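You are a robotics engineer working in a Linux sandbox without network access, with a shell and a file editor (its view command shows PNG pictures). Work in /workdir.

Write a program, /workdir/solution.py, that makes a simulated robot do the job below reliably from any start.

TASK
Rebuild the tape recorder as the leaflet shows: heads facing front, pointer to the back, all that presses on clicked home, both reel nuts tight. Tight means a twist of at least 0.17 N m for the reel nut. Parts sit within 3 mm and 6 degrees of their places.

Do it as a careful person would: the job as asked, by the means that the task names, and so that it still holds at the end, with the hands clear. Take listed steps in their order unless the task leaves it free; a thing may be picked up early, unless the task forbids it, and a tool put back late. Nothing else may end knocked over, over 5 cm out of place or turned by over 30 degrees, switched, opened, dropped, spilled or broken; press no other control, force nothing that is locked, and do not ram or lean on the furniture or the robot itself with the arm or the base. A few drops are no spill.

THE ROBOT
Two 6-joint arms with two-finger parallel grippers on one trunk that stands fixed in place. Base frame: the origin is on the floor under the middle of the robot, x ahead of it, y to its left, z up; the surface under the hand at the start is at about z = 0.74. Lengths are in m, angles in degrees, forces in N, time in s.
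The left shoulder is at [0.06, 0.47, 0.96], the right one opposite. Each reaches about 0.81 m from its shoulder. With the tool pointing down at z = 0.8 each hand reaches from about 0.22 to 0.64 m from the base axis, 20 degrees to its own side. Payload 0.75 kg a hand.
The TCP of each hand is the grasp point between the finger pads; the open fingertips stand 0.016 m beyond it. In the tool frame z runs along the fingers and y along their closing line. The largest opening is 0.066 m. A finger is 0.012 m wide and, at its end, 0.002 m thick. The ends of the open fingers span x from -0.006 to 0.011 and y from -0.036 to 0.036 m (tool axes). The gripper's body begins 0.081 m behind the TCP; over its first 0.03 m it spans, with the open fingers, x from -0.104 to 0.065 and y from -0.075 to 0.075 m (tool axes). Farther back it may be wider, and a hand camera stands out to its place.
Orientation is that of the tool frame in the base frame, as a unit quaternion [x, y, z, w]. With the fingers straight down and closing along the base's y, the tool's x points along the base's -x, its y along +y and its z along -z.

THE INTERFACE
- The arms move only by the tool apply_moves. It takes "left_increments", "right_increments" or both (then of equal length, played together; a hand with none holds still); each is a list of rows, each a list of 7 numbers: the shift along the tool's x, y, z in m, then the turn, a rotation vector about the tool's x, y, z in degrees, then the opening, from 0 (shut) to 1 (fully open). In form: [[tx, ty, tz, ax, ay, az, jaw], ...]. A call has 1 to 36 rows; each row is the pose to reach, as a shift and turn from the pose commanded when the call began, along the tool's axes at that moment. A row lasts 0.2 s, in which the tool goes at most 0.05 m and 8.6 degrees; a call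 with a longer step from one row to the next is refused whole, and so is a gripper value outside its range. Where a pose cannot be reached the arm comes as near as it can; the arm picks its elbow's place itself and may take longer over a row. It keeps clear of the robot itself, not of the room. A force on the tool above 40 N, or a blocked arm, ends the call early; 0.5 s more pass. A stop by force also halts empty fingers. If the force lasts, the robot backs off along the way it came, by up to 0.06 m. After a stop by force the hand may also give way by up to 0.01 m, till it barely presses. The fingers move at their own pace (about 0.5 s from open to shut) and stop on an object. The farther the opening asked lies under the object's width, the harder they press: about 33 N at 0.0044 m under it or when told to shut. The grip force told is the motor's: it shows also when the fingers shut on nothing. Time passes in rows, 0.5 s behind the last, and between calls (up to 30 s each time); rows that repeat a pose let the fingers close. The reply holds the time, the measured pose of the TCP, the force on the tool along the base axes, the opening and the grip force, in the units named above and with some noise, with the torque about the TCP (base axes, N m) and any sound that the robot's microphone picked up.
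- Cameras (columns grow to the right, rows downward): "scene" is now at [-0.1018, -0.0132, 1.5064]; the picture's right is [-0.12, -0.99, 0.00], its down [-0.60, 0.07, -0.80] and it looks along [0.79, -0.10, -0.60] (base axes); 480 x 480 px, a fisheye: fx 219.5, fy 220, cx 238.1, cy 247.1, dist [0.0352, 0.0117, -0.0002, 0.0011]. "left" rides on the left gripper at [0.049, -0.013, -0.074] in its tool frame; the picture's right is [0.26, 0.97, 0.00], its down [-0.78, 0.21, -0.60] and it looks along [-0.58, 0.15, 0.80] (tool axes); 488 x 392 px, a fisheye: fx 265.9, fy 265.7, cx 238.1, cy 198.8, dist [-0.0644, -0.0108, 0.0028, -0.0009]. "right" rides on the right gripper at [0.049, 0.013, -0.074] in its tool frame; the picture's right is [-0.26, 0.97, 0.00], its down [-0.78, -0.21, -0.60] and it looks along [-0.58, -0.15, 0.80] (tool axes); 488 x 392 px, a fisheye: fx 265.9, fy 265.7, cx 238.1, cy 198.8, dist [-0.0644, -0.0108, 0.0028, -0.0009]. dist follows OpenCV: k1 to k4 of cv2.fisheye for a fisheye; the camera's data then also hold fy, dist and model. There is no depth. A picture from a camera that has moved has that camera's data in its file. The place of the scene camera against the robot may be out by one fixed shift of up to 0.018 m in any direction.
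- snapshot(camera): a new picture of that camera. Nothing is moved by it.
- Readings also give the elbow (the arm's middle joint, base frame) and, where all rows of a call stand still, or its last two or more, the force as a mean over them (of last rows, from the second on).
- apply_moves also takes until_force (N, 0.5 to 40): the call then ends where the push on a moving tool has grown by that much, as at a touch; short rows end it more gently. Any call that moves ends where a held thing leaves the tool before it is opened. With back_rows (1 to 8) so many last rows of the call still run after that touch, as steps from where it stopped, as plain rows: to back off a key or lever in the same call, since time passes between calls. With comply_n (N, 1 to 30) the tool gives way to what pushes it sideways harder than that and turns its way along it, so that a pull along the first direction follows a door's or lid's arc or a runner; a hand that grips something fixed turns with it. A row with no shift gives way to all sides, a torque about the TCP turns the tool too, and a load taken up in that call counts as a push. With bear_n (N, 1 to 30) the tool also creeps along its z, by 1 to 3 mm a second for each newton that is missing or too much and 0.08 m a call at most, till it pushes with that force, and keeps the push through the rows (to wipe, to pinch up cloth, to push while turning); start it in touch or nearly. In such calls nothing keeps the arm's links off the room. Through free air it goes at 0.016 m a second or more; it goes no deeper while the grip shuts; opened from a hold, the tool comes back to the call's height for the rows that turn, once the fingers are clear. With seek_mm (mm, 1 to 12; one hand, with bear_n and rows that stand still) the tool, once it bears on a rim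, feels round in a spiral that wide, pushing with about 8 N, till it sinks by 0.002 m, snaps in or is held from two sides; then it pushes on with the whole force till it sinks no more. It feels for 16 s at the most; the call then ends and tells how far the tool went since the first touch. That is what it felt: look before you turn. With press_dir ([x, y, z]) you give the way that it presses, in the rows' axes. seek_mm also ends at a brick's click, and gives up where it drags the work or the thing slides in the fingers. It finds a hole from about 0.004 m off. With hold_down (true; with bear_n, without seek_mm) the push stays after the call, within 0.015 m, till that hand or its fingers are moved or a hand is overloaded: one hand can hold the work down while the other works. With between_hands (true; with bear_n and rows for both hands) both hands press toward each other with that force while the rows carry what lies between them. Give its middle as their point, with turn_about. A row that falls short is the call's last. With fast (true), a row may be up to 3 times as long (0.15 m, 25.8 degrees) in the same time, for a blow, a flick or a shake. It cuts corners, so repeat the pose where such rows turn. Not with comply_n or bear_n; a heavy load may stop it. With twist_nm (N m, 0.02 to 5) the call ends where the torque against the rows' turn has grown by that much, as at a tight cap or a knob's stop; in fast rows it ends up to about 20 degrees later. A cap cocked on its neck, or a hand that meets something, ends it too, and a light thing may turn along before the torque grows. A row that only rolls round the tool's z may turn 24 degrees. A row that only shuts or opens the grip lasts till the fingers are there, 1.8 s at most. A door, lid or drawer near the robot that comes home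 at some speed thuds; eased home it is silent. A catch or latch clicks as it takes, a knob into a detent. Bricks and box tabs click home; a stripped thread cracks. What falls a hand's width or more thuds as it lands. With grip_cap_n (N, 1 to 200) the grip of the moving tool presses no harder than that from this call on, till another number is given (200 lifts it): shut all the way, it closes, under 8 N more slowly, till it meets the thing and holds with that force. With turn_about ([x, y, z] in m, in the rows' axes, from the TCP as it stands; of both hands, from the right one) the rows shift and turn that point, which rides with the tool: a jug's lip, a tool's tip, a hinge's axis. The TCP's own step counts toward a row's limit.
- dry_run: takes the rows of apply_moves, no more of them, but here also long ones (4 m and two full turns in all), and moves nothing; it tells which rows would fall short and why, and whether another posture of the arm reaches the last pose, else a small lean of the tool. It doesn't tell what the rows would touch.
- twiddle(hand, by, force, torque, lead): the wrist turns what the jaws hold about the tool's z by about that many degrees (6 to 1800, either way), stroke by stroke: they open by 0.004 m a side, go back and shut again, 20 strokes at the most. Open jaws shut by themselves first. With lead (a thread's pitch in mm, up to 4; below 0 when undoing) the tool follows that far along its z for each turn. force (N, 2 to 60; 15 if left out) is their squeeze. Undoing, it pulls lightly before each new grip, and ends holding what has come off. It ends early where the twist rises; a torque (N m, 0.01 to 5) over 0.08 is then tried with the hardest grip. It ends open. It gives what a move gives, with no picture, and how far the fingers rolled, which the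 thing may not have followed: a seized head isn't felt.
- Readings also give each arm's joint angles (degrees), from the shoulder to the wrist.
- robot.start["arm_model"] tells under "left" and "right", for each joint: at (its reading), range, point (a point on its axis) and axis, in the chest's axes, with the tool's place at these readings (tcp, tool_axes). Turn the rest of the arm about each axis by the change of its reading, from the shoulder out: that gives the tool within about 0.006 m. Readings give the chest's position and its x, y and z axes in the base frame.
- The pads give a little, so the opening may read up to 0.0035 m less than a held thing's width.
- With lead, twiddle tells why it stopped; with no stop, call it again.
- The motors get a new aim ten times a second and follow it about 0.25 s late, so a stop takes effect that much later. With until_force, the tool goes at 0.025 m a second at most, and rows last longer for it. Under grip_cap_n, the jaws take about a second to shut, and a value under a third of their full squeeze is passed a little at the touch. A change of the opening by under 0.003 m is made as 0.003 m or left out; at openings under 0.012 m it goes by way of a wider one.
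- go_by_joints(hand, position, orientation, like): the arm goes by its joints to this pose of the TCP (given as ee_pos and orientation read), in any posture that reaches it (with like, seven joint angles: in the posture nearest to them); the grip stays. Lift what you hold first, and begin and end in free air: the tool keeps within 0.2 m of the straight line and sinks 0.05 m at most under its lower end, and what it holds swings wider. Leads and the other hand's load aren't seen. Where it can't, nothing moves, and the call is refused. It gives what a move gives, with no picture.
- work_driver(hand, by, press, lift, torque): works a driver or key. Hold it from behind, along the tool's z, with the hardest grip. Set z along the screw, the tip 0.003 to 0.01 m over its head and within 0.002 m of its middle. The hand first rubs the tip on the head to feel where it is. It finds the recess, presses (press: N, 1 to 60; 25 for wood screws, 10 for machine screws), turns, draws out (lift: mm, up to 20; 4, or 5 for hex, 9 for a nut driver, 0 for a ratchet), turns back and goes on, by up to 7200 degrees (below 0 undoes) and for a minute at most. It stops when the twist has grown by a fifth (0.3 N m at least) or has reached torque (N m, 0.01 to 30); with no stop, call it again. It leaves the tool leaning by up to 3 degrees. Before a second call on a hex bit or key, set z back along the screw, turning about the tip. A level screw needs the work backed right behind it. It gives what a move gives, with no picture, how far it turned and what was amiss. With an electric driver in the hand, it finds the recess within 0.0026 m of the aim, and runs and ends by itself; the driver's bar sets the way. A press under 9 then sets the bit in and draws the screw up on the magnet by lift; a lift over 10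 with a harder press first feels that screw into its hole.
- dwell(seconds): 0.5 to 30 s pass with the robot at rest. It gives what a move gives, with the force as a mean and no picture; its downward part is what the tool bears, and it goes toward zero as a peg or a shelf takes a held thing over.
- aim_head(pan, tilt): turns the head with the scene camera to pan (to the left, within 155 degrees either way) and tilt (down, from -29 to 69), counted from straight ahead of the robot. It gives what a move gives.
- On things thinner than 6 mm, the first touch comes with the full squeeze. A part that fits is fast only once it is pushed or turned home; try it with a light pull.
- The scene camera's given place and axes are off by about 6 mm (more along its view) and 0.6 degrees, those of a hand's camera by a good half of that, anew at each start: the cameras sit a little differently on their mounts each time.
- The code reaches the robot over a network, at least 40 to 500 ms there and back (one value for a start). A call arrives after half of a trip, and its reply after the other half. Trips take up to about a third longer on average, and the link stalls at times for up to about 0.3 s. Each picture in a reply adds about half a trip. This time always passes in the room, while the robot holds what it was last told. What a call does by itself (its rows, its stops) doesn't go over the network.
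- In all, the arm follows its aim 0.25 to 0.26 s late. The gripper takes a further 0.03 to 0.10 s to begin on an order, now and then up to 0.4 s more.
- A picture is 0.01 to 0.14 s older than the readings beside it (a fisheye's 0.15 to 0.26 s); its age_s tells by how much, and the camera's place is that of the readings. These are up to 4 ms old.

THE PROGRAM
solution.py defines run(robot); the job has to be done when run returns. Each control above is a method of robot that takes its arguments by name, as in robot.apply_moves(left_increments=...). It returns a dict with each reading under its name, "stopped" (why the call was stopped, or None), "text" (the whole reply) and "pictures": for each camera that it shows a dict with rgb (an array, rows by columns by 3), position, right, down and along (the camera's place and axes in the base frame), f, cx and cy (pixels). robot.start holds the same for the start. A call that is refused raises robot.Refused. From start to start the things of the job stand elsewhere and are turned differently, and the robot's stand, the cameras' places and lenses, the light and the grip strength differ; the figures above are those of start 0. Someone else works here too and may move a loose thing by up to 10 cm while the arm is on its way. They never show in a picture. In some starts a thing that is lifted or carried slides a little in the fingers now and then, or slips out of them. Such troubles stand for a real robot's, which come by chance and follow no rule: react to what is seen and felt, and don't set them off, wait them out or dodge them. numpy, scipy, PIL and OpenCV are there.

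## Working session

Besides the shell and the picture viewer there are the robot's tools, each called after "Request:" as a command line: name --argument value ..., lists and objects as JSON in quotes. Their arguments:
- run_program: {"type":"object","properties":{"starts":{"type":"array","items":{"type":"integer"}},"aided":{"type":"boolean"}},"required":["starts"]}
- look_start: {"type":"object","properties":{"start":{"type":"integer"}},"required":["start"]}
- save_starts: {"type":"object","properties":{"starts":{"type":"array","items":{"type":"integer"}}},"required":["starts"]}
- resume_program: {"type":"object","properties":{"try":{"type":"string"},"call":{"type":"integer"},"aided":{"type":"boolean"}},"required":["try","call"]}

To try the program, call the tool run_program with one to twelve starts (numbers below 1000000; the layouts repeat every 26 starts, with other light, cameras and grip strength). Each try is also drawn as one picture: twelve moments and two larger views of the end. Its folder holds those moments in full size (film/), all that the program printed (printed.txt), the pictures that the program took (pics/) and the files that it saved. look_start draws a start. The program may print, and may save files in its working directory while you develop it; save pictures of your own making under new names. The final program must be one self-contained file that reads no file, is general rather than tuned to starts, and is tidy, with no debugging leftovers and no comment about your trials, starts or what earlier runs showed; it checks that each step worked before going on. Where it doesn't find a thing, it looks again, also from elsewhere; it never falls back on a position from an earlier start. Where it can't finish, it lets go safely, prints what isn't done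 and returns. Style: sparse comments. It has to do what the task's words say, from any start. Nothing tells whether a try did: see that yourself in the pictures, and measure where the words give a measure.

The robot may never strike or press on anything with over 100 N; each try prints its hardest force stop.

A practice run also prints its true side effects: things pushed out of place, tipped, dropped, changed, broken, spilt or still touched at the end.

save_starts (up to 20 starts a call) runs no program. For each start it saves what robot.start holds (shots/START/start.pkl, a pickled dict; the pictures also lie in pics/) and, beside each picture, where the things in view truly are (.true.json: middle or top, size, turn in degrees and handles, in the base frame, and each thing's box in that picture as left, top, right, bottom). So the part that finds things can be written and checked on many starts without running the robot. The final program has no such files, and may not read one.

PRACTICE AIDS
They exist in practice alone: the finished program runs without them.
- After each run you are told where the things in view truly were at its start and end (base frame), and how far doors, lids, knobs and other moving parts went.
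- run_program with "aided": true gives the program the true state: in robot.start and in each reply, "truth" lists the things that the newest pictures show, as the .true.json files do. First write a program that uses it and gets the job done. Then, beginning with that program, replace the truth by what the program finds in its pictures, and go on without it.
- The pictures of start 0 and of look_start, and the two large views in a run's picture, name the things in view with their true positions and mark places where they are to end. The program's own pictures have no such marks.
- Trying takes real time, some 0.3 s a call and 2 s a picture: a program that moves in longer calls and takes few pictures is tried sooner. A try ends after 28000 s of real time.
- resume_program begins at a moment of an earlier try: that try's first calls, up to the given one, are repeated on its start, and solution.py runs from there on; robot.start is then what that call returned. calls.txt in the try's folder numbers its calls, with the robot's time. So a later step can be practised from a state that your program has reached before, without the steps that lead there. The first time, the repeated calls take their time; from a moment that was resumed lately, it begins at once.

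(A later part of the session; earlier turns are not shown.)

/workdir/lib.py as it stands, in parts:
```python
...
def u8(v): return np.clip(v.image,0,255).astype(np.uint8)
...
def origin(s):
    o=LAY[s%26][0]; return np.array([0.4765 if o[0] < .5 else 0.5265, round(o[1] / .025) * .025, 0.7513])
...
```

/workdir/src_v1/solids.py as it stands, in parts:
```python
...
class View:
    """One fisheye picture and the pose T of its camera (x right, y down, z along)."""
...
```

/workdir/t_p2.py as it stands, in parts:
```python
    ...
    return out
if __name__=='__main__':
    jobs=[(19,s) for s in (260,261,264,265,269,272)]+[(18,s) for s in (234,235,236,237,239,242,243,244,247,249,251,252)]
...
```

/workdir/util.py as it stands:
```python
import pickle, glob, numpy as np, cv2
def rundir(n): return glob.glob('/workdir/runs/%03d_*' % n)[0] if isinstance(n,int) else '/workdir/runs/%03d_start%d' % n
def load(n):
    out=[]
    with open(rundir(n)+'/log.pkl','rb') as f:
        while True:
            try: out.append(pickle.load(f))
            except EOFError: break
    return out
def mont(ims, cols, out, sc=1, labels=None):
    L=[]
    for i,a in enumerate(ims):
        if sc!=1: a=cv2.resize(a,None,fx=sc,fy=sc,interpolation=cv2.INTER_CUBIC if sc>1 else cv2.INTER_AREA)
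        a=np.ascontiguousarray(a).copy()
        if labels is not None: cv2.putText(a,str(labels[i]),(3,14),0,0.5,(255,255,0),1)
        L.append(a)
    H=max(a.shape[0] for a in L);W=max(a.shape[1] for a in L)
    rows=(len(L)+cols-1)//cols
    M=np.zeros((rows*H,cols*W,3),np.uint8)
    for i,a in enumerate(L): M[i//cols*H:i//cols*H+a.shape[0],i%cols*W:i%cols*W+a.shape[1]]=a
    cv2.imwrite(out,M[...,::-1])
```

Request:
run_program --starts '[20,21,22,23,24,25,290,292,293,297,298,300]'

```text
start 20: the program ran to its end; ended at 2274 s after 1068 calls; force stops 5, the hardest at 40 N; side effects: none; picture: runs/020_start20/film.png
truly, at the start (base frame, m): guide roller middle [0.317, -0.471, 0.758], turned -44.0 degrees; guide roller middle [0.299, -0.209, 0.758], turned 107.0 degrees; rubber pinch roller middle [0.286, -0.362, 0.758], turned -175.0 degrees; reel platform middle [0.552, 0.079, 0.757], turned -90.0 degrees; reel platform middle [0.644, -0.211, 0.746], turned -88.0 degrees; red tape reel middle [0.543, 0.193, 0.765], turned -110.0 degrees; empty silver reel middle [0.543, -0.443, 0.765], turned -70.0 degrees; black erase head middle [0.422, 0.165, 0.766], turned -90.0 degrees; red record head middle [0.422, 0.127, 0.766], turned -90.0 degrees; blue play head middle [0.422, 0.203, 0.766], turned -90.0 degrees; head cover middle [0.364, 0.279, 0.757], turned 82.0 degrees; roller cap middle [0.417, -0.501, 0.756], turned -9.0 degrees; roller cap middle [0.68, -0.295, 0.745], turned -115.0 degrees; roller cap middle [0.511, -0.31, 0.756], turned 24.0 degrees; speed knob middle [0.644, 0.068, 0.749], turned 25.0 degrees; reel nut middle [0.332, -0.345, 0.758], turned -90.0 degrees
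truly, at the end (base frame, m): guide roller middle [0.449, -0.24, 0.838], turned -9.0 degrees; rubber pinch roller middle [0.411, -0.204, 0.838], turned 68.0 degrees; reel platform middle [0.531, -0.056, 0.827], turned -64.0 degrees; reel platform middle [0.531, -0.192, 0.827], turned -34.0 degrees; red tape reel middle [0.531, -0.056, 0.838], turned -68.0 degrees; empty silver reel middle [0.531, -0.192, 0.838], turned -60.0 degrees; head cover middle [0.427, -0.116, 0.845], turned -90.0 degrees; roller cap middle [0.411, -0.204, 0.851], turned 41.0 degrees; roller cap middle [0.449, -0.24, 0.851], turned -38.0 degrees; speed knob middle [0.393, -0.012, 0.831], turned -91.0 degrees; tape recorder deck middle [0.479, -0.124, 0.803], turned -90.0 degrees; teal job board middle [0.448, -0.124, 0.753], turned -90.0 degrees
Fitted: black head.
Fitted: red head.
Trying again: the left hand cannot reach its goal.
Fitted: blue head.
Fitted: cover.
Fitted: pinch roller.
Fitted: guide roller.
Fitted: guide roller.
Fitted: cap.
Fitted: cap.
Trying again: the cap is not where it was.
Fitted: cap.
Fitted: knob.
Trying again: the fingers did not get round the platform.
Fitted: platform.
Trying again: the fingers did not get round the platform.
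Trying again: the fingers did not get round the platform.
Trying again: the fingers did not get hold of the platform.
Trying again: the platform is not on its post.
Fitted: platform.
Fitted: red reel.
Fitted: silver reel.
Fitted: nut.
Fitted: nut.
The recorder is rebuilt.

start 21: the program ran to its end; ended at 1630 s after 832 calls; force stops 0; side effects: none; picture: runs/020_start21/film.png
truly, at the start (base frame, m): guide roller middle [0.279, -0.238, 0.758], turned 28.0 degrees; guide roller middle [0.636, -0.122, 0.747], turned -12.0 degrees; rubber pinch roller middle [0.386, -0.31, 0.758], turned 99.0 degrees; reel platform middle [0.552, 0.279, 0.757], turned -90.0 degrees; reel platform middle [0.552, -0.129, 0.757], turned -90.0 degrees; red tape reel middle [0.543, 0.393, 0.765], turned -110.0 degrees; empty silver reel middle [0.543, -0.243, 0.765], turned -70.0 degrees; black erase head middle [0.422, 0.365, 0.766], turned -90.0 degrees; red record head middle [0.422, 0.327, 0.766], turned -90.0 degrees; blue play head middle [0.422, 0.403, 0.766], turned -90.0 degrees; head cover middle [0.369, 0.454, 0.758], turned -92.0 degrees; roller cap middle [0.326, -0.188, 0.756], turned 10.0 degrees; roller cap middle [0.293, 0.038, 0.756], turned -152.0 degrees; roller cap middle [0.459, -0.109, 0.756], turned 151.0 degrees; reel nut middle [0.332, -0.145, 0.758], turned -90.0 degrees; reel nut middle [0.324, -0.224, 0.758], turned 21.0 degrees
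truly, at the end (base frame, m): guide roller middle [0.447, -0.041, 0.838], turned 76.0 degrees; guide roller middle [0.447, 0.191, 0.838], turned -47.0 degrees; reel platform middle [0.53, 0.143, 0.827], turned -72.0 degrees; reel platform middle [0.53, 0.007, 0.827], turned -123.0 degrees; red tape reel middle [0.53, 0.143, 0.838], turned -120.0 degrees; empty silver reel middle [0.529, 0.008, 0.838], turned 15.0 degrees; head cover middle [0.425, 0.083, 0.845], turned -90.0 degrees; roller cap middle [0.447, 0.191, 0.851], turned -124.0 degrees; roller cap middle [0.447, -0.041, 0.851], turned 122.0 degrees; speed knob middle [0.391, 0.187, 0.831], turned -91.0 degrees; reel nut middle [0.529, 0.143, 0.851], turned -41.0 degrees; reel nut middle [0.529, 0.007, 0.851], turned 169.0 degrees; tape recorder deck middle [0.477, 0.075, 0.803], turned -90.0 degrees; teal job board middle [0.447, 0.075, 0.753], turned -90.0 degrees
Fitted: black head.
Fitted: red head.
Fitted: blue head.
Fitted: cover.
Fitted: pinch roller.
Fitted: guide roller.
Fitted: guide roller.
Fitted: cap.
Fitted: cap.
Fitted: cap.
Fitted: knob.
Fitted: platform.
Fitted: platform.
Fitted: red reel.
Fitted: silver reel.
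Fitted: nut.
Fitted: nut.
The recorder is rebuilt.

start 22: the program ran to its end; ended at 1833 s after 958 calls; force stops 0; side effects: none; picture: runs/020_start22/film.png
truly, at the start (base frame, m): guide roller middle [0.365, -0.015, 0.758], turned -123.0 degrees; guide roller middle [0.343, 0.071, 0.758], turned -152.0 degrees; rubber pinch roller middle [0.697, -0.224, 0.747], turned -60.0 degrees; reel platform middle [0.602, 0.229, 0.757], turned -90.0 degrees; reel platform middle [0.518, -0.175, 0.757], turned -123.0 degrees; red tape reel middle [0.593, 0.343, 0.765], turned -110.0 degrees; empty silver reel middle [0.593, -0.293, 0.765], turned -70.0 degrees; black erase head middle [0.472, 0.315, 0.766], turned -90.0 degrees; red record head middle [0.472, 0.277, 0.766], turned -90.0 degrees; blue play head middle [0.472, 0.353, 0.766], turned -90.0 degrees; head cover middle [0.332, 0.347, 0.758], turned 102.0 degrees; roller cap middle [0.344, -0.252, 0.756], turned -44.0 degrees; roller cap middle [0.33, -0.195, 0.756], turned -124.0 degrees; speed knob middle [0.683, 0.291, 0.749], turned -179.0 degrees; reel nut middle [0.382, -0.195, 0.758], turned -90.0 degrees; reel nut middle [0.382, -0.257, 0.758], turned -90.0 degrees
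truly, at the end (base frame, m): guide roller middle [0.497, 0.141, 0.838], turned -129.0 degrees; reel platform middle [0.579, 0.093, 0.827], turned -86.0 degrees; reel platform middle [0.579, -0.043, 0.827], turned -162.0 degrees; red tape reel middle [0.58, 0.093, 0.838], turned -88.0 degrees; empty silver reel middle [0.579, -0.043, 0.838], turned -87.0 degrees; head cover middle [0.475, 0.033, 0.845], turned -90.0 degrees; roller cap middle [0.497, 0.141, 0.851], turned -41.0 degrees; speed knob middle [0.441, 0.137, 0.831], turned -90.0 degrees; reel nut middle [0.579, -0.043, 0.851], turned 131.0 degrees; reel nut middle [0.579, 0.093, 0.851], turned 176.0 degrees
Fitted: black head.
Fitted: red head.
Fitted: blue head.
Fitted: cover.
Fitted: pinch roller.
Fitted: guide roller.
Fitted: guide roller.
Fitted: cap.
Fitted: cap.
Fitted: cap.
Fitted: knob.
Fitted: platform.
Fitted: platform.
Trying again: the part slipped out of the fingers.
Fitted: red reel.
Fitted: silver reel.
Fitted: nut.
Looking where it went: the part slipped out of the fingers.
Fitted: nut.
The recorder is rebuilt.

start 23: the program ran to its end; ended at 1682 s after 789 calls; force stops 0; side effects: none; picture: runs/020_start23/film.png
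truly, at the start (base frame, m): guide roller middle [0.424, -0.233, 0.747], turned -90.0 degrees; guide roller middle [0.347, 0.007, 0.758], turned -180.0 degrees; rubber pinch roller middle [0.373, 0.181, 0.758], turned -63.0 degrees; reel platform middle [0.353, 0.445, 0.757], turned -46.0 degrees; reel platform middle [0.475, -0.048, 0.757], turned -85.0 degrees; red tape reel middle [0.592, 0.493, 0.765], turned -110.0 degrees; empty silver reel middle [0.593, -0.143, 0.765], turned -70.0 degrees; black erase head middle [0.472, 0.465, 0.766], turned -90.0 degrees; red record head middle [0.472, 0.427, 0.766], turned -90.0 degrees; blue play head middle [0.472, 0.503, 0.766], turned -90.0 degrees; head cover middle [0.44, 0.579, 0.753], turned -1.0 degrees; roller cap middle [0.349, -0.095, 0.756], turned -94.0 degrees; roller cap middle [0.541, -0.248, 0.745], turned -40.0 degrees; speed knob middle [0.486, 0.381, 0.76], turned -51.0 degrees; reel nut middle [0.382, -0.045, 0.758], turned -90.0 degrees; reel nut middle [0.382, -0.107, 0.758], turned -90.0 degrees
truly, at the end (base frame, m): guide roller middle [0.498, 0.291, 0.838], turned -152.0 degrees; reel platform middle [0.579, 0.243, 0.827], turned -61.0 degrees; reel platform middle [0.58, 0.107, 0.827], turned -98.0 degrees; red tape reel middle [0.58, 0.242, 0.838], turned 180.0 degrees; empty silver reel middle [0.58, 0.107, 0.838], turned -82.0 degrees; head cover middle [0.476, 0.183, 0.845], turned -90.0 degrees; roller cap middle [0.498, 0.291, 0.851], turned 104.0 degrees; reel nut middle [0.58, 0.107, 0.851], turned -95.0 degrees; reel nut middle [0.58, 0.243, 0.851], turned -33.0 degrees; tape recorder deck middle [0.528, 0.175, 0.803], turned -90.0 degrees; teal job board middle [0.497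, 0.175, 0.753], turned -90.0 degrees
Fitted: black head.
Fitted: red head.
Fitted: blue head.
Fitted: cover.
Fitted: pinch roller.
Fitted: guide roller.
Fitted: guide roller.
Fitted: cap.
Fitted: cap.
Fitted: cap.
Fitted: knob.
Fitted: platform.
Fitted: platform.
Fitted: red reel.
Fitted: silver reel.
Fitted: nut.
Fitted: nut.
The recorder is rebuilt.

start 24: the program ran to its end; ended at 1781 s after 919 calls; force stops 0; side effects: none; picture: runs/020_start24/film.png
truly, at the start (base frame, m): guide roller middle [0.566, -0.39, 0.747], turned -151.0 degrees; guide roller middle [0.5, -0.197, 0.758], turned -116.0 degrees; rubber pinch roller middle [0.39, -0.374, 0.753], turned 172.0 degrees; reel platform middle [0.534, 0.227, 0.757], turned 91.0 degrees; reel platform middle [0.658, -0.175, 0.757], turned 114.0 degrees; red tape reel middle [0.593, 0.343, 0.765], turned -110.0 degrees; empty silver reel middle [0.593, -0.293, 0.765], turned -70.0 degrees; black erase head middle [0.472, 0.315, 0.766], turned -90.0 degrees; red record head middle [0.476, 0.247, 0.759], turned 128.0 degrees; blue play head middle [0.472, 0.353, 0.766], turned -90.0 degrees; head cover middle [0.371, 0.341, 0.758], turned -122.0 degrees; roller cap middle [0.33, 0.133, 0.756], turned -165.0 degrees; roller cap middle [0.301, 0.039, 0.745], turned 172.0 degrees; roller cap middle [0.302, -0.095, 0.745], turned 37.0 degrees; speed knob middle [0.521, 0.452, 0.749], turned 38.0 degrees; reel nut middle [0.382, -0.195, 0.758], turned -90.0 degrees
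truly, at the end (base frame, m): guide roller middle [0.498, 0.14, 0.838], turned -11.0 degrees; rubber pinch roller middle [0.459, -0.055, 0.838], turned -56.0 degrees; reel platform middle [0.579, 0.092, 0.827], turned 145.0 degrees; reel platform middle [0.579, -0.043, 0.827], turned 136.0 degrees; red tape reel middle [0.58, 0.092, 0.838], turned -88.0 degrees; empty silver reel middle [0.58, -0.043, 0.838], turned -86.0 degrees; blue play head middle [0.475, 0.002, 0.834], turned -89.0 degrees; head cover middle [0.475, 0.033, 0.845], turned -90.0 degrees; roller cap middle [0.498, 0.141, 0.851], turned -155.0 degrees; roller cap middle [0.459, -0.055, 0.851], turned 28.0 degrees; reel nut middle [0.579, 0.092, 0.851], turned 173.0 degrees; reel nut middle [0.579, -0.044, 0.851], turned -130.0 degrees
Fitted: black head.
Fitted: red head.
Fitted: blue head.
Fitted: cover.
Fitted: pinch roller.
Fitted: guide roller.
Fitted: guide roller.
Fitted: cap.
Fitted: cap.
Fitted: cap.
Fitted: knob.
Fitted: platform.
Fitted: platform.
Fitted: red reel.
Fitted: silver reel.
Fitted: nut.
Fitted: nut.
The recorder is rebuilt.

start 25: the program ran to its end; ended at 1760 s after 939 calls; force stops 0; side effects: none; picture: runs/020_start25/film.png
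truly, at the start (base frame, m): guide roller middle [0.309, -0.221, 0.747], turned 82.0 degrees; guide roller middle [0.683, -0.307, 0.747], turned -114.0 degrees; rubber pinch roller middle [0.309, -0.317, 0.753], turned -85.0 degrees; reel platform middle [0.47, 0.417, 0.756], turned -7.0 degrees; reel platform middle [0.333, 0.037, 0.757], turned -68.0 degrees; red tape reel middle [0.593, 0.343, 0.765], turned -110.0 degrees; empty silver reel middle [0.593, -0.293, 0.765], turned -70.0 degrees; black erase head middle [0.472, 0.315, 0.766], turned -90.0 degrees; red record head middle [0.472, 0.277, 0.766], turned -90.0 degrees; blue play head middle [0.472, 0.353, 0.766], turned -90.0 degrees; head cover middle [0.347, 0.381, 0.758], turned 121.0 degrees; roller cap middle [0.303, -0.154, 0.745], turned 84.0 degrees; roller cap middle [0.354, -0.253, 0.756], turned -68.0 degrees; roller cap middle [0.358, -0.219, 0.756], turned -18.0 degrees; speed knob middle [0.557, 0.248, 0.76], turned 88.0 degrees; reel nut middle [0.399, -0.187, 0.758], turned 83.0 degrees
truly, at the end (base frame, m): guide roller middle [0.498, 0.141, 0.838], turned -114.0 degrees; rubber pinch roller middle [0.46, -0.055, 0.838], turned 135.0 degrees; reel platform middle [0.58, -0.043, 0.827], turned -6.0 degrees; reel platform middle [0.58, 0.093, 0.827], turned -121.0 degrees; red tape reel middle [0.58, 0.094, 0.838], turned -43.0 degrees; empty silver reel middle [0.579, -0.042, 0.838], turned 8.0 degrees; head cover middle [0.475, 0.033, 0.845], turned -90.0 degrees; roller cap middle [0.497, 0.141, 0.851], turned -146.0 degrees; reel nut middle [0.579, 0.093, 0.851], turned 42.0 degrees
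Fitted: black head.
Fitted: red head.
Fitted: blue head.
Fitted: cover.
Fitted: pinch roller.
Fitted: guide roller.
Fitted: guide roller.
Fitted: cap.
Fitted: cap.
Fitted: cap.
Fitted: knob.
Fitted: platform.
Trying again: the part slipped out of the fingers.
Fitted: platform.
Fitted: red reel.
Fitted: silver reel.
Fitted: nut.
Fitted: nut.
The recorder is rebuilt.

start 290: the program ran to its end; ended at 1747 s after 925 calls; force stops 0; side effects: none; picture: runs/020_start290/film.png
truly, at the start (base frame, m): guide roller middle [0.348, 0.002, 0.758], turned 20.0 degrees; guide roller middle [0.427, -0.387, 0.758], turned -171.0 degrees; rubber pinch roller middle [0.319, -0.384, 0.754], turned -84.0 degrees; reel platform middle [0.596, 0.166, 0.757], turned 19.0 degrees; reel platform middle [0.602, -0.229, 0.757], turned -90.0 degrees; red tape reel middle [0.592, 0.293, 0.765], turned -110.0 degrees; empty silver reel middle [0.593, -0.343, 0.765], turned -70.0 degrees; black erase head middle [0.472, 0.265, 0.766], turned -90.0 degrees; red record head middle [0.472, 0.227, 0.766], turned -90.0 degrees; blue play head middle [0.472, 0.303, 0.766], turned -90.0 degrees; head cover middle [0.377, 0.194, 0.758], turned -18.0 degrees; roller cap middle [0.345, -0.193, 0.756], turned -20.0 degrees; roller cap middle [0.307, -0.09, 0.745], turned -47.0 degrees; roller cap middle [0.482, -0.344, 0.756], turned -72.0 degrees; speed knob middle [0.306, 0.252, 0.751], turned 85.0 degrees; reel nut middle [0.382, -0.245, 0.758], turned -90.0 degrees
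truly, at the end (base frame, m): guide roller middle [0.498, 0.091, 0.838], turned -37.0 degrees; reel platform middle [0.58, 0.042, 0.827], turned 34.0 degrees; reel platform middle [0.579, -0.093, 0.827], turned -143.0 degrees; red tape reel middle [0.58, 0.042, 0.838], turned 159.0 degrees; empty silver reel middle [0.58, -0.093, 0.838], turned -133.0 degrees; head cover middle [0.476, -0.017, 0.845], turned 90.0 degrees; roller cap middle [0.498, 0.091, 0.851], turned -17.0 degrees; reel nut middle [0.58, 0.043, 0.851], turned -118.0 degrees; reel nut middle [0.579, -0.093, 0.851], turned -59.0 degrees
Fitted: black head.
Fitted: red head.
Fitted: blue head.
Fitted: cover.
Fitted: pinch roller.
Trying again: the guide roller is not where it was.
Fitted: guide roller.
Fitted: guide roller.
Fitted: cap.
Fitted: cap.
Fitted: cap.
Fitted: knob.
Fitted: platform.
Fitted: platform.
Fitted: red reel.
Fitted: silver reel.
Fitted: nut.
Fitted: nut.
The recorder is rebuilt.

start 292: the program ran to its end; ended at 1743 s after 908 calls; force stops 0; side effects: none; picture: runs/020_start292/film.png
truly, at the start (base frame, m): guide roller middle [0.448, -0.259, 0.758], turned 33.0 degrees; guide roller middle [0.302, -0.127, 0.747], turned -164.0 degrees; rubber pinch roller middle [0.396, -0.374, 0.753], turned 125.0 degrees; reel platform middle [0.602, 0.229, 0.757], turned -90.0 degrees; reel platform middle [0.321, -0.223, 0.755], turned 93.0 degrees; red tape reel middle [0.593, 0.343, 0.765], turned -110.0 degrees; empty silver reel middle [0.593, -0.293, 0.765], turned -70.0 degrees; black erase head middle [0.472, 0.315, 0.766], turned -90.0 degrees; red record head middle [0.472, 0.277, 0.766], turned -90.0 degrees; blue play head middle [0.472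, 0.353, 0.766], turned -90.0 degrees; head cover middle [0.352, 0.223, 0.758], turned -120.0 degrees; roller cap middle [0.6, -0.187, 0.756], turned -180.0 degrees; roller cap middle [0.346, -0.322, 0.756], turned 48.0 degrees; speed knob middle [0.479, 0.436, 0.751], turned 1.0 degrees; reel nut middle [0.382, -0.195, 0.758], turned -90.0 degrees; reel nut middle [0.382, -0.257, 0.758], turned -90.0 degrees
truly, at the end (base frame, m): guide roller middle [0.498, 0.141, 0.838], turned 142.0 degrees; rubber pinch roller middle [0.46, -0.055, 0.838], turned -107.0 degrees; reel platform middle [0.579, 0.094, 0.827], turned -86.0 degrees; reel platform middle [0.58, -0.042, 0.827], turned -24.0 degrees; red tape reel middle [0.58, 0.094, 0.838], turned -90.0 degrees; empty silver reel middle [0.58, -0.042, 0.838], turned -84.0 degrees; head cover middle [0.476, 0.033, 0.845], turned 90.0 degrees; roller cap middle [0.498, 0.141, 0.851], turned -15.0 degrees; speed knob middle [0.442, 0.137, 0.831], turned -91.0 degrees; reel nut middle [0.58, -0.042, 0.851], turned 115.0 degrees; reel nut middle [0.58, 0.094, 0.851], turned -135.0 degrees
Fitted: black head.
Fitted: red head.
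Fitted: blue head.
Fitted: cover.
Fitted: pinch roller.
Fitted: guide roller.
Fitted: guide roller.
Fitted: cap.
Fitted: cap.
Trying again: the fingers did not get round the cap.
Fitted: cap.
Fitted: knob.
Fitted: platform.
Fitted: platform.
Fitted: red reel.
Fitted: silver reel.
Fitted: nut.
Fitted: nut.
The recorder is rebuilt.

start 293: the program ran to its end; ended at 1814 s after 919 calls; force stops 0; side effects: none; picture: runs/020_start293/film.png
truly, at the start (base frame, m): guide roller middle [0.475, -0.338, 0.758], turned 109.0 degrees; guide roller middle [0.368, -0.338, 0.758], turned -34.0 degrees; rubber pinch roller middle [0.574, -0.152, 0.758], turned -19.0 degrees; reel platform middle [0.65, 0.234, 0.757], turned 170.0 degrees; reel platform middle [0.458, -0.208, 0.757], turned -160.0 degrees; red tape reel middle [0.593, 0.343, 0.765], turned -110.0 degrees; empty silver reel middle [0.593, -0.293, 0.765], turned -70.0 degrees; black erase head middle [0.472, 0.315, 0.766], turned -90.0 degrees; red record head middle [0.472, 0.277, 0.766], turned -90.0 degrees; blue play head middle [0.472, 0.353, 0.766], turned -90.0 degrees; head cover middle [0.335, 0.198, 0.758], turned -82.0 degrees; roller cap middle [0.349, -0.073, 0.756], turned 24.0 degrees; roller cap middle [0.524, -0.18, 0.756], turned 156.0 degrees; speed knob middle [0.311, 0.024, 0.751], turned -81.0 degrees; reel nut middle [0.37, -0.186, 0.758], turned 54.0 degrees; reel nut middle [0.38, -0.231, 0.758], turned 32.0 degrees
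truly, at the end (base frame, m): guide roller middle [0.498, 0.141, 0.838], turned 89.0 degrees; rubber pinch roller middle [0.459, -0.055, 0.838], turned -48.0 degrees; reel platform middle [0.579, 0.093, 0.827], turned 169.0 degrees; reel platform middle [0.58, -0.043, 0.827], turned 113.0 degrees; red tape reel middle [0.58, 0.092, 0.838], turned -87.0 degrees; empty silver reel middle [0.58, -0.044, 0.838], turned -78.0 degrees; blue play head middle [0.475, 0.002, 0.834], turned -89.0 degrees; head cover middle [0.475, 0.033, 0.845], turned 90.0 degrees; roller cap middle [0.459, -0.055, 0.851], turned 13.0 degrees; roller cap middle [0.498, 0.141, 0.851], turned -144.0 degrees; reel nut middle [0.58, 0.092, 0.851], turned 46.0 degrees; reel nut middle [0.579, -0.044, 0.851], turned -153.0 degrees
Fitted: black head.
Fitted: red head.
Fitted: blue head.
Fitted: cover.
Fitted: pinch roller.
Fitted: guide roller.
Fitted: guide roller.
Fitted: cap.
Fitted: cap.
Fitted: cap.
Fitted: knob.
Fitted: platform.
Fitted: platform.
Fitted: red reel.
Fitted: silver reel.
Fitted: nut.
Fitted: nut.
The recorder is rebuilt.

start 297: the program ran to its end; ended at 2479 s after 1236 calls; force stops 0; side effects: none; picture: runs/020_start297/film.png
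truly, at the start (base frame, m): guide roller middle [0.474, -0.187, 0.758], turned 129.0 degrees; guide roller middle [0.341, -0.174, 0.758], turned 94.0 degrees; rubber pinch roller middle [0.695, -0.14, 0.747], turned -43.0 degrees; reel platform middle [0.346, 0.224, 0.757], turned -14.0 degrees; reel platform middle [0.346, 0.03, 0.757], turned -148.0 degrees; red tape reel middle [0.593, 0.393, 0.765], turned -110.0 degrees; empty silver reel middle [0.593, -0.243, 0.765], turned -70.0 degrees; black erase head middle [0.446, 0.364, 0.759], turned -131.0 degrees; red record head middle [0.454, 0.305, 0.759], turned -133.0 degrees; blue play head middle [0.452, 0.431, 0.759], turned 30.0 degrees; head cover middle [0.406, 0.43, 0.758], turned -93.0 degrees; roller cap middle [0.44, -0.311, 0.756], turned 145.0 degrees; roller cap middle [0.407, -0.168, 0.756], turned -45.0 degrees; speed knob middle [0.493, 0.449, 0.76], turned 100.0 degrees; reel nut middle [0.363, -0.134, 0.758], turned 58.0 degrees; reel nut middle [0.382, -0.207, 0.758], turned -90.0 degrees
truly, at the end (base frame, m): guide roller middle [0.498, -0.041, 0.838], turned -70.0 degrees; rubber pinch roller middle [0.459, -0.005, 0.838], turned -41.0 degrees; reel platform middle [0.58, 0.143, 0.827], turned 97.0 degrees; reel platform middle [0.58, 0.007, 0.827], turned -142.0 degrees; red tape reel middle [0.581, 0.143, 0.838], turned -115.0 degrees; empty silver reel middle [0.58, 0.008, 0.838], turned 3.0 degrees; head cover middle [0.476, 0.083, 0.845], turned -90.0 degrees; roller cap middle [0.46, -0.005, 0.851], turned -32.0 degrees; roller cap middle [0.498, -0.041, 0.851], turned -55.0 degrees; speed knob middle [0.442, 0.187, 0.831], turned -90.0 degrees; reel nut middle [0.58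, 0.143, 0.851], turned 0.0 degrees; reel nut middle [0.58, 0.007, 0.851], turned 116.0 degrees
Fitted: black head.
Trying again: the right hand cannot reach its goal.
Trying again: the red head does not go onto its post.
Fitted: red head.
Fitted: blue head.
Fitted: cover.
Fitted: pinch roller.
Fitted: guide roller.
Fitted: guide roller.
Fitted: cap.
Fitted: cap.
Fitted: cap.
Fitted: knob.
Fitted: platform.
Trying again: the fingers did not get hold of the platform.
Fitted: platform.
Fitted: red reel.
Fitted: silver reel.
Fitted: nut.
Fitted: nut.
The recorder is rebuilt.

start 298: the program ran to its end; ended at 2158 s after 1030 calls; force stops 0; side effects: none; picture: runs/020_start298/film.png
truly, at the start (base frame, m): guide roller middle [0.344, -0.081, 0.758], turned 79.0 degrees; guide roller middle [0.447, -0.315, 0.758], turned -55.0 degrees; rubber pinch roller middle [0.318, -0.278, 0.753], turned -116.0 degrees; reel platform middle [0.47, 0.341, 0.752], turned -57.0 degrees; reel platform middle [0.333, -0.417, 0.757], turned 0.0 degrees; red tape reel middle [0.593, 0.243, 0.765], turned -110.0 degrees; empty silver reel middle [0.593, -0.393, 0.765], turned -70.0 degrees; black erase head middle [0.472, 0.215, 0.766], turned -90.0 degrees; red record head middle [0.472, 0.177, 0.766], turned -90.0 degrees; blue play head middle [0.456, 0.276, 0.759], turned -78.0 degrees; head cover middle [0.362, 0.162, 0.758], turned -23.0 degrees; roller cap middle [0.428, -0.402, 0.756], turned -78.0 degrees; roller cap middle [0.305, -0.222, 0.745], turned 9.0 degrees; speed knob middle [0.692, 0.249, 0.749], turned -78.0 degrees; reel nut middle [0.382, -0.295, 0.758], turned -90.0 degrees; reel nut middle [0.387, -0.368, 0.758], turned 112.0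 degrees
truly, at the end (base frame, m): guide roller middle [0.498, -0.19, 0.838], turned -55.0 degrees; rubber pinch roller middle [0.46, -0.154, 0.838], turned -151.0 degrees; reel platform middle [0.58, -0.006, 0.827], turned -179.0 degrees; reel platform middle [0.58, -0.142, 0.827], turned -119.0 degrees; red tape reel middle [0.581, -0.006, 0.838], turned -71.0 degrees; empty silver reel middle [0.58, -0.141, 0.838], turned 3.0 degrees; head cover middle [0.476, -0.066, 0.845], turned -90.0 degrees; roller cap middle [0.498, -0.19, 0.851], turned -51.0 degrees; roller cap middle [0.46, -0.154, 0.851], turned 126.0 degrees; speed knob middle [0.442, 0.038, 0.831], turned -89.0 degrees; reel nut middle [0.58, -0.142, 0.851], turned 42.0 degrees
Fitted: black head.
Fitted: red head.
Fitted: blue head.
Fitted: cover.
Fitted: pinch roller.
Fitted: guide roller.
Fitted: guide roller.
Fitted: cap.
Fitted: cap.
Fitted: cap.
Fitted: knob.
Fitted: platform.
Fitted: platform.
Fitted: red reel.
Fitted: silver reel.
Fitted: nut.
Fitted: nut.
The recorder is rebuilt.

start 300: the program ran to its end; ended at 1990 s after 975 calls; force stops 0; side effects: none; picture: runs/020_start300/film.png
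truly, at the start (base frame, m): guide roller middle [0.342, -0.109, 0.758], turned 106.0 degrees; guide roller middle [0.544, -0.155, 0.758], turned -5.0 degrees; rubber pinch roller middle [0.694, -0.26, 0.747], turned 15.0 degrees; reel platform middle [0.362, 0.064, 0.757], turned -161.0 degrees; reel platform middle [0.321, -0.321, 0.755], turned -13.0 degrees; red tape reel middle [0.593, 0.343, 0.765], turned -110.0 degrees; empty silver reel middle [0.593, -0.293, 0.765], turned -70.0 degrees; black erase head middle [0.472, 0.315, 0.766], turned -90.0 degrees; red record head middle [0.472, 0.277, 0.766], turned -90.0 degrees; blue play head middle [0.488, 0.375, 0.759], turned -140.0 degrees; head cover middle [0.387, 0.244, 0.758], turned -34.0 degrees; roller cap middle [0.497, -0.301, 0.756], turned 180.0 degrees; roller cap middle [0.478, -0.362, 0.756], turned 49.0 degrees; roller cap middle [0.465, -0.193, 0.756], turned -40.0 degrees; speed knob middle [0.694, 0.337, 0.749], turned 100.0 degrees; reel nut middle [0.382, -0.195, 0.758], turned -90.0 degrees
truly, at the end (base frame, m): guide roller middle [0.498, 0.141, 0.838], turned -92.0 degrees; rubber pinch roller middle [0.46, -0.055, 0.838], turned 13.0 degrees; reel platform middle [0.58, 0.093, 0.827], turned 109.0 degrees; reel platform middle [0.58, -0.042, 0.827], turned -130.0 degrees; red tape reel middle [0.58, 0.094, 0.838], turned -28.0 degrees; empty silver reel middle [0.58, -0.043, 0.838], turned -81.0 degrees; head cover middle [0.476, 0.033, 0.845], turned 90.0 degrees; roller cap middle [0.46, -0.055, 0.851], turned -152.0 degrees; roller cap middle [0.498, 0.141, 0.851], turned 26.0 degrees; speed knob middle [0.442, 0.137, 0.831], turned -90.0 degrees; reel nut middle [0.58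, 0.093, 0.851], turned -131.0 degrees
Fitted: black head.
Fitted: red head.
Fitted: blue head.
Fitted: cover.
Fitted: pinch roller.
Fitted: guide roller.
Fitted: guide roller.
Fitted: cap.
Fitted: cap.
Fitted: cap.
Fitted: knob.
Fitted: platform.
Fitted: platform.
Fitted: red reel.
Fitted: silver reel.
Fitted: nut.
Fitted: nut.
The recorder is rebuilt.
```

```bash
cd /workdir; ls runs/020_start20 runs/020_start20/film; ls runs/020_start20/pics | tail -4; tail -c 1500 runs/020_start20/calls.txt; grep -n -i -E "force|stop" runs/020_start20/calls.txt | grep -v twist | head -12 | cut -c1-260
```

```text
runs/020_start20:
calls.txt
film
film.png
pics
printed.txt
solution.py

runs/020_start20/film:
00_0s.png
01_63s.png
02_143s.png
03_232s.png
04_342s.png
05_544s.png
06_762s.png
07_1102s.png
08_1295s.png
09_1597s.png
10_1874s.png
11_2274s.png
995_right.json
995_right.png
997_right.json
997_right.png
ves
1011 2161.9 s apply_moves
1012 2166.1 s apply_moves
1013 2167.2 s apply_moves
1014 2173.0 s apply_moves
1015 2174.1 s apply_moves
1016 2178.4 s apply_moves
1017 2178.5 s snapshot
1018 2179.7 s apply_moves
1019 2180.8 s apply_moves
1020 2186.1 s apply_moves
1021 2187.2 s apply_moves
1022 2191.4 s apply_moves
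1023 2192.5 s apply_moves
1024 2193.6 s apply_moves
1025 2197.6 s apply_moves
1026 2198.7 s apply_moves
1027 2202.9 s apply_moves
1028 2204.0 s apply_moves
1029 2205.5 s apply_moves
1030 2209.7 s apply_moves
1031 2210.8 s apply_moves
1032 2215.1 s apply_moves
1033 2216.1 s apply_moves
1034 2220.6 s apply_moves
1035 2221.6 s apply_moves
1036 2225.9 s apply_moves
1037 2227.0 s apply_moves
1038 2232.4 s apply_moves
1039 2233.5 s apply_moves
1040 2237.6 s apply_moves
1041 2238.6 s apply_moves
1042 2242.7 s apply_moves
1043 2243.7 s apply_moves
1044 2245.8 s apply_moves
1045 2245.9 s snapshot
1046 2247.3 s apply_moves
1047 2248.3 s apply_moves
1048 2249.9 s apply_moves
1049 2250.9 s apply_moves
1050 2252.2 s apply_moves
1051 2252.3 s snapshot
1052 2253.6 s apply_moves
1053 2254.6 s apply_moves
1054 2255.7 s apply_moves
1055 2256.8 s apply_moves
1056 2257.8 s apply_moves
1057 2258.9 s apply_moves
1058 2260.0 s apply_moves
1059 2261.0 s apply_moves
1060 2261.2 s snapshot
1061 2262.4 s apply_moves
1062 2263.5 s apply_moves
1063 2265.3 s apply_moves
1064 2266.4 s apply_moves
1065 2267.6 s apply_moves
1066 2268.8 s apply_moves
1067 2270.1 s apply_moves
1068 2274.4 s apply_moves
```

View /workdir/runs/020_start20/film.png

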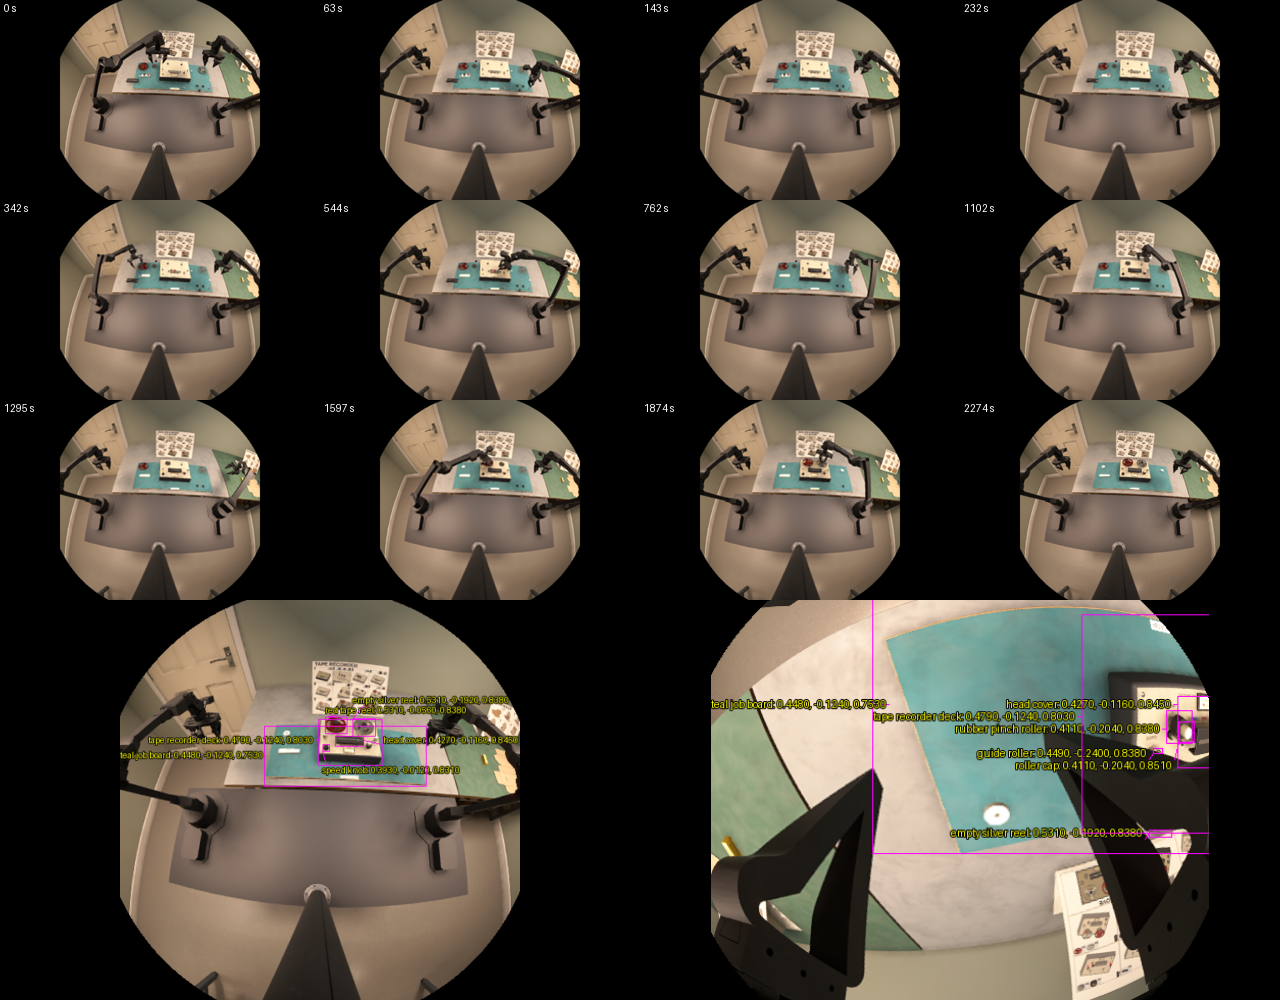

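```bash
cd /workdir; cat runs/020_start20/pics/997_right.json | head -c 900; echo; cat runs/020_start20/printed.txt | head -3; cat > t_end.py <<'EOF'
import sys,glob,json,os
from lib import *
from PIL import Image
def pics(run,s):
    out=[]
    for f in glob.glob('runs/%03d_start%d/pics/*.json'%(run,s)):
        b=os.path.basename(f)[:-5]
        if 'scene' in b or 'true' in b: continue
        out.append((int(b.split('_')[0]),b,f[:-5]))
    return sorted(out)
def view(f):
    d=json.load(open(f+'.json')); d['rgb']=np.array(Image.open(f+'.png').convert('RGB')); return View(d)
if __name__=='__main__':
    run=int(sys.argv[1]); ims=[]
    for s in map(int,sys.argv[2:]):
        P=pics(run,s); O=origin(s) if s%26<20 else None
        last=[p for p in P if 'left' in p[1]][-1],[p for p in P if 'right' in p[1]][-1]
        for n,b,f in last:
            im=np.ascontiguousarray(u8(view(f))[::-1,::-1]); cv2.putText(im,'%d %s'%(s,b),(5,20),0,.6,(255,255,0),2); ims.append(im)
    mont(ims,4,'v/a.png')
EOF
python t_end.py 20 20 21 22 23 24 25
```

```text
{"position": [0.307, -0.3974, 0.8866], "right": [-0.0295, 0.9972, -0.0691], "down": [0.8961, 0.0571, 0.4402], "along": [0.4429, -0.0488, -0.8953], "f": 265.9, "cx": 238.1, "cy": 198.8, "fy": 265.7, "dist": [-0.0644, -0.0108, 0.0028, -0.0009], "model": "fisheye", "age_s": 0.203}
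Fitted: black head.
Fitted: red head.
Trying again: the left hand cannot reach its goal.
```

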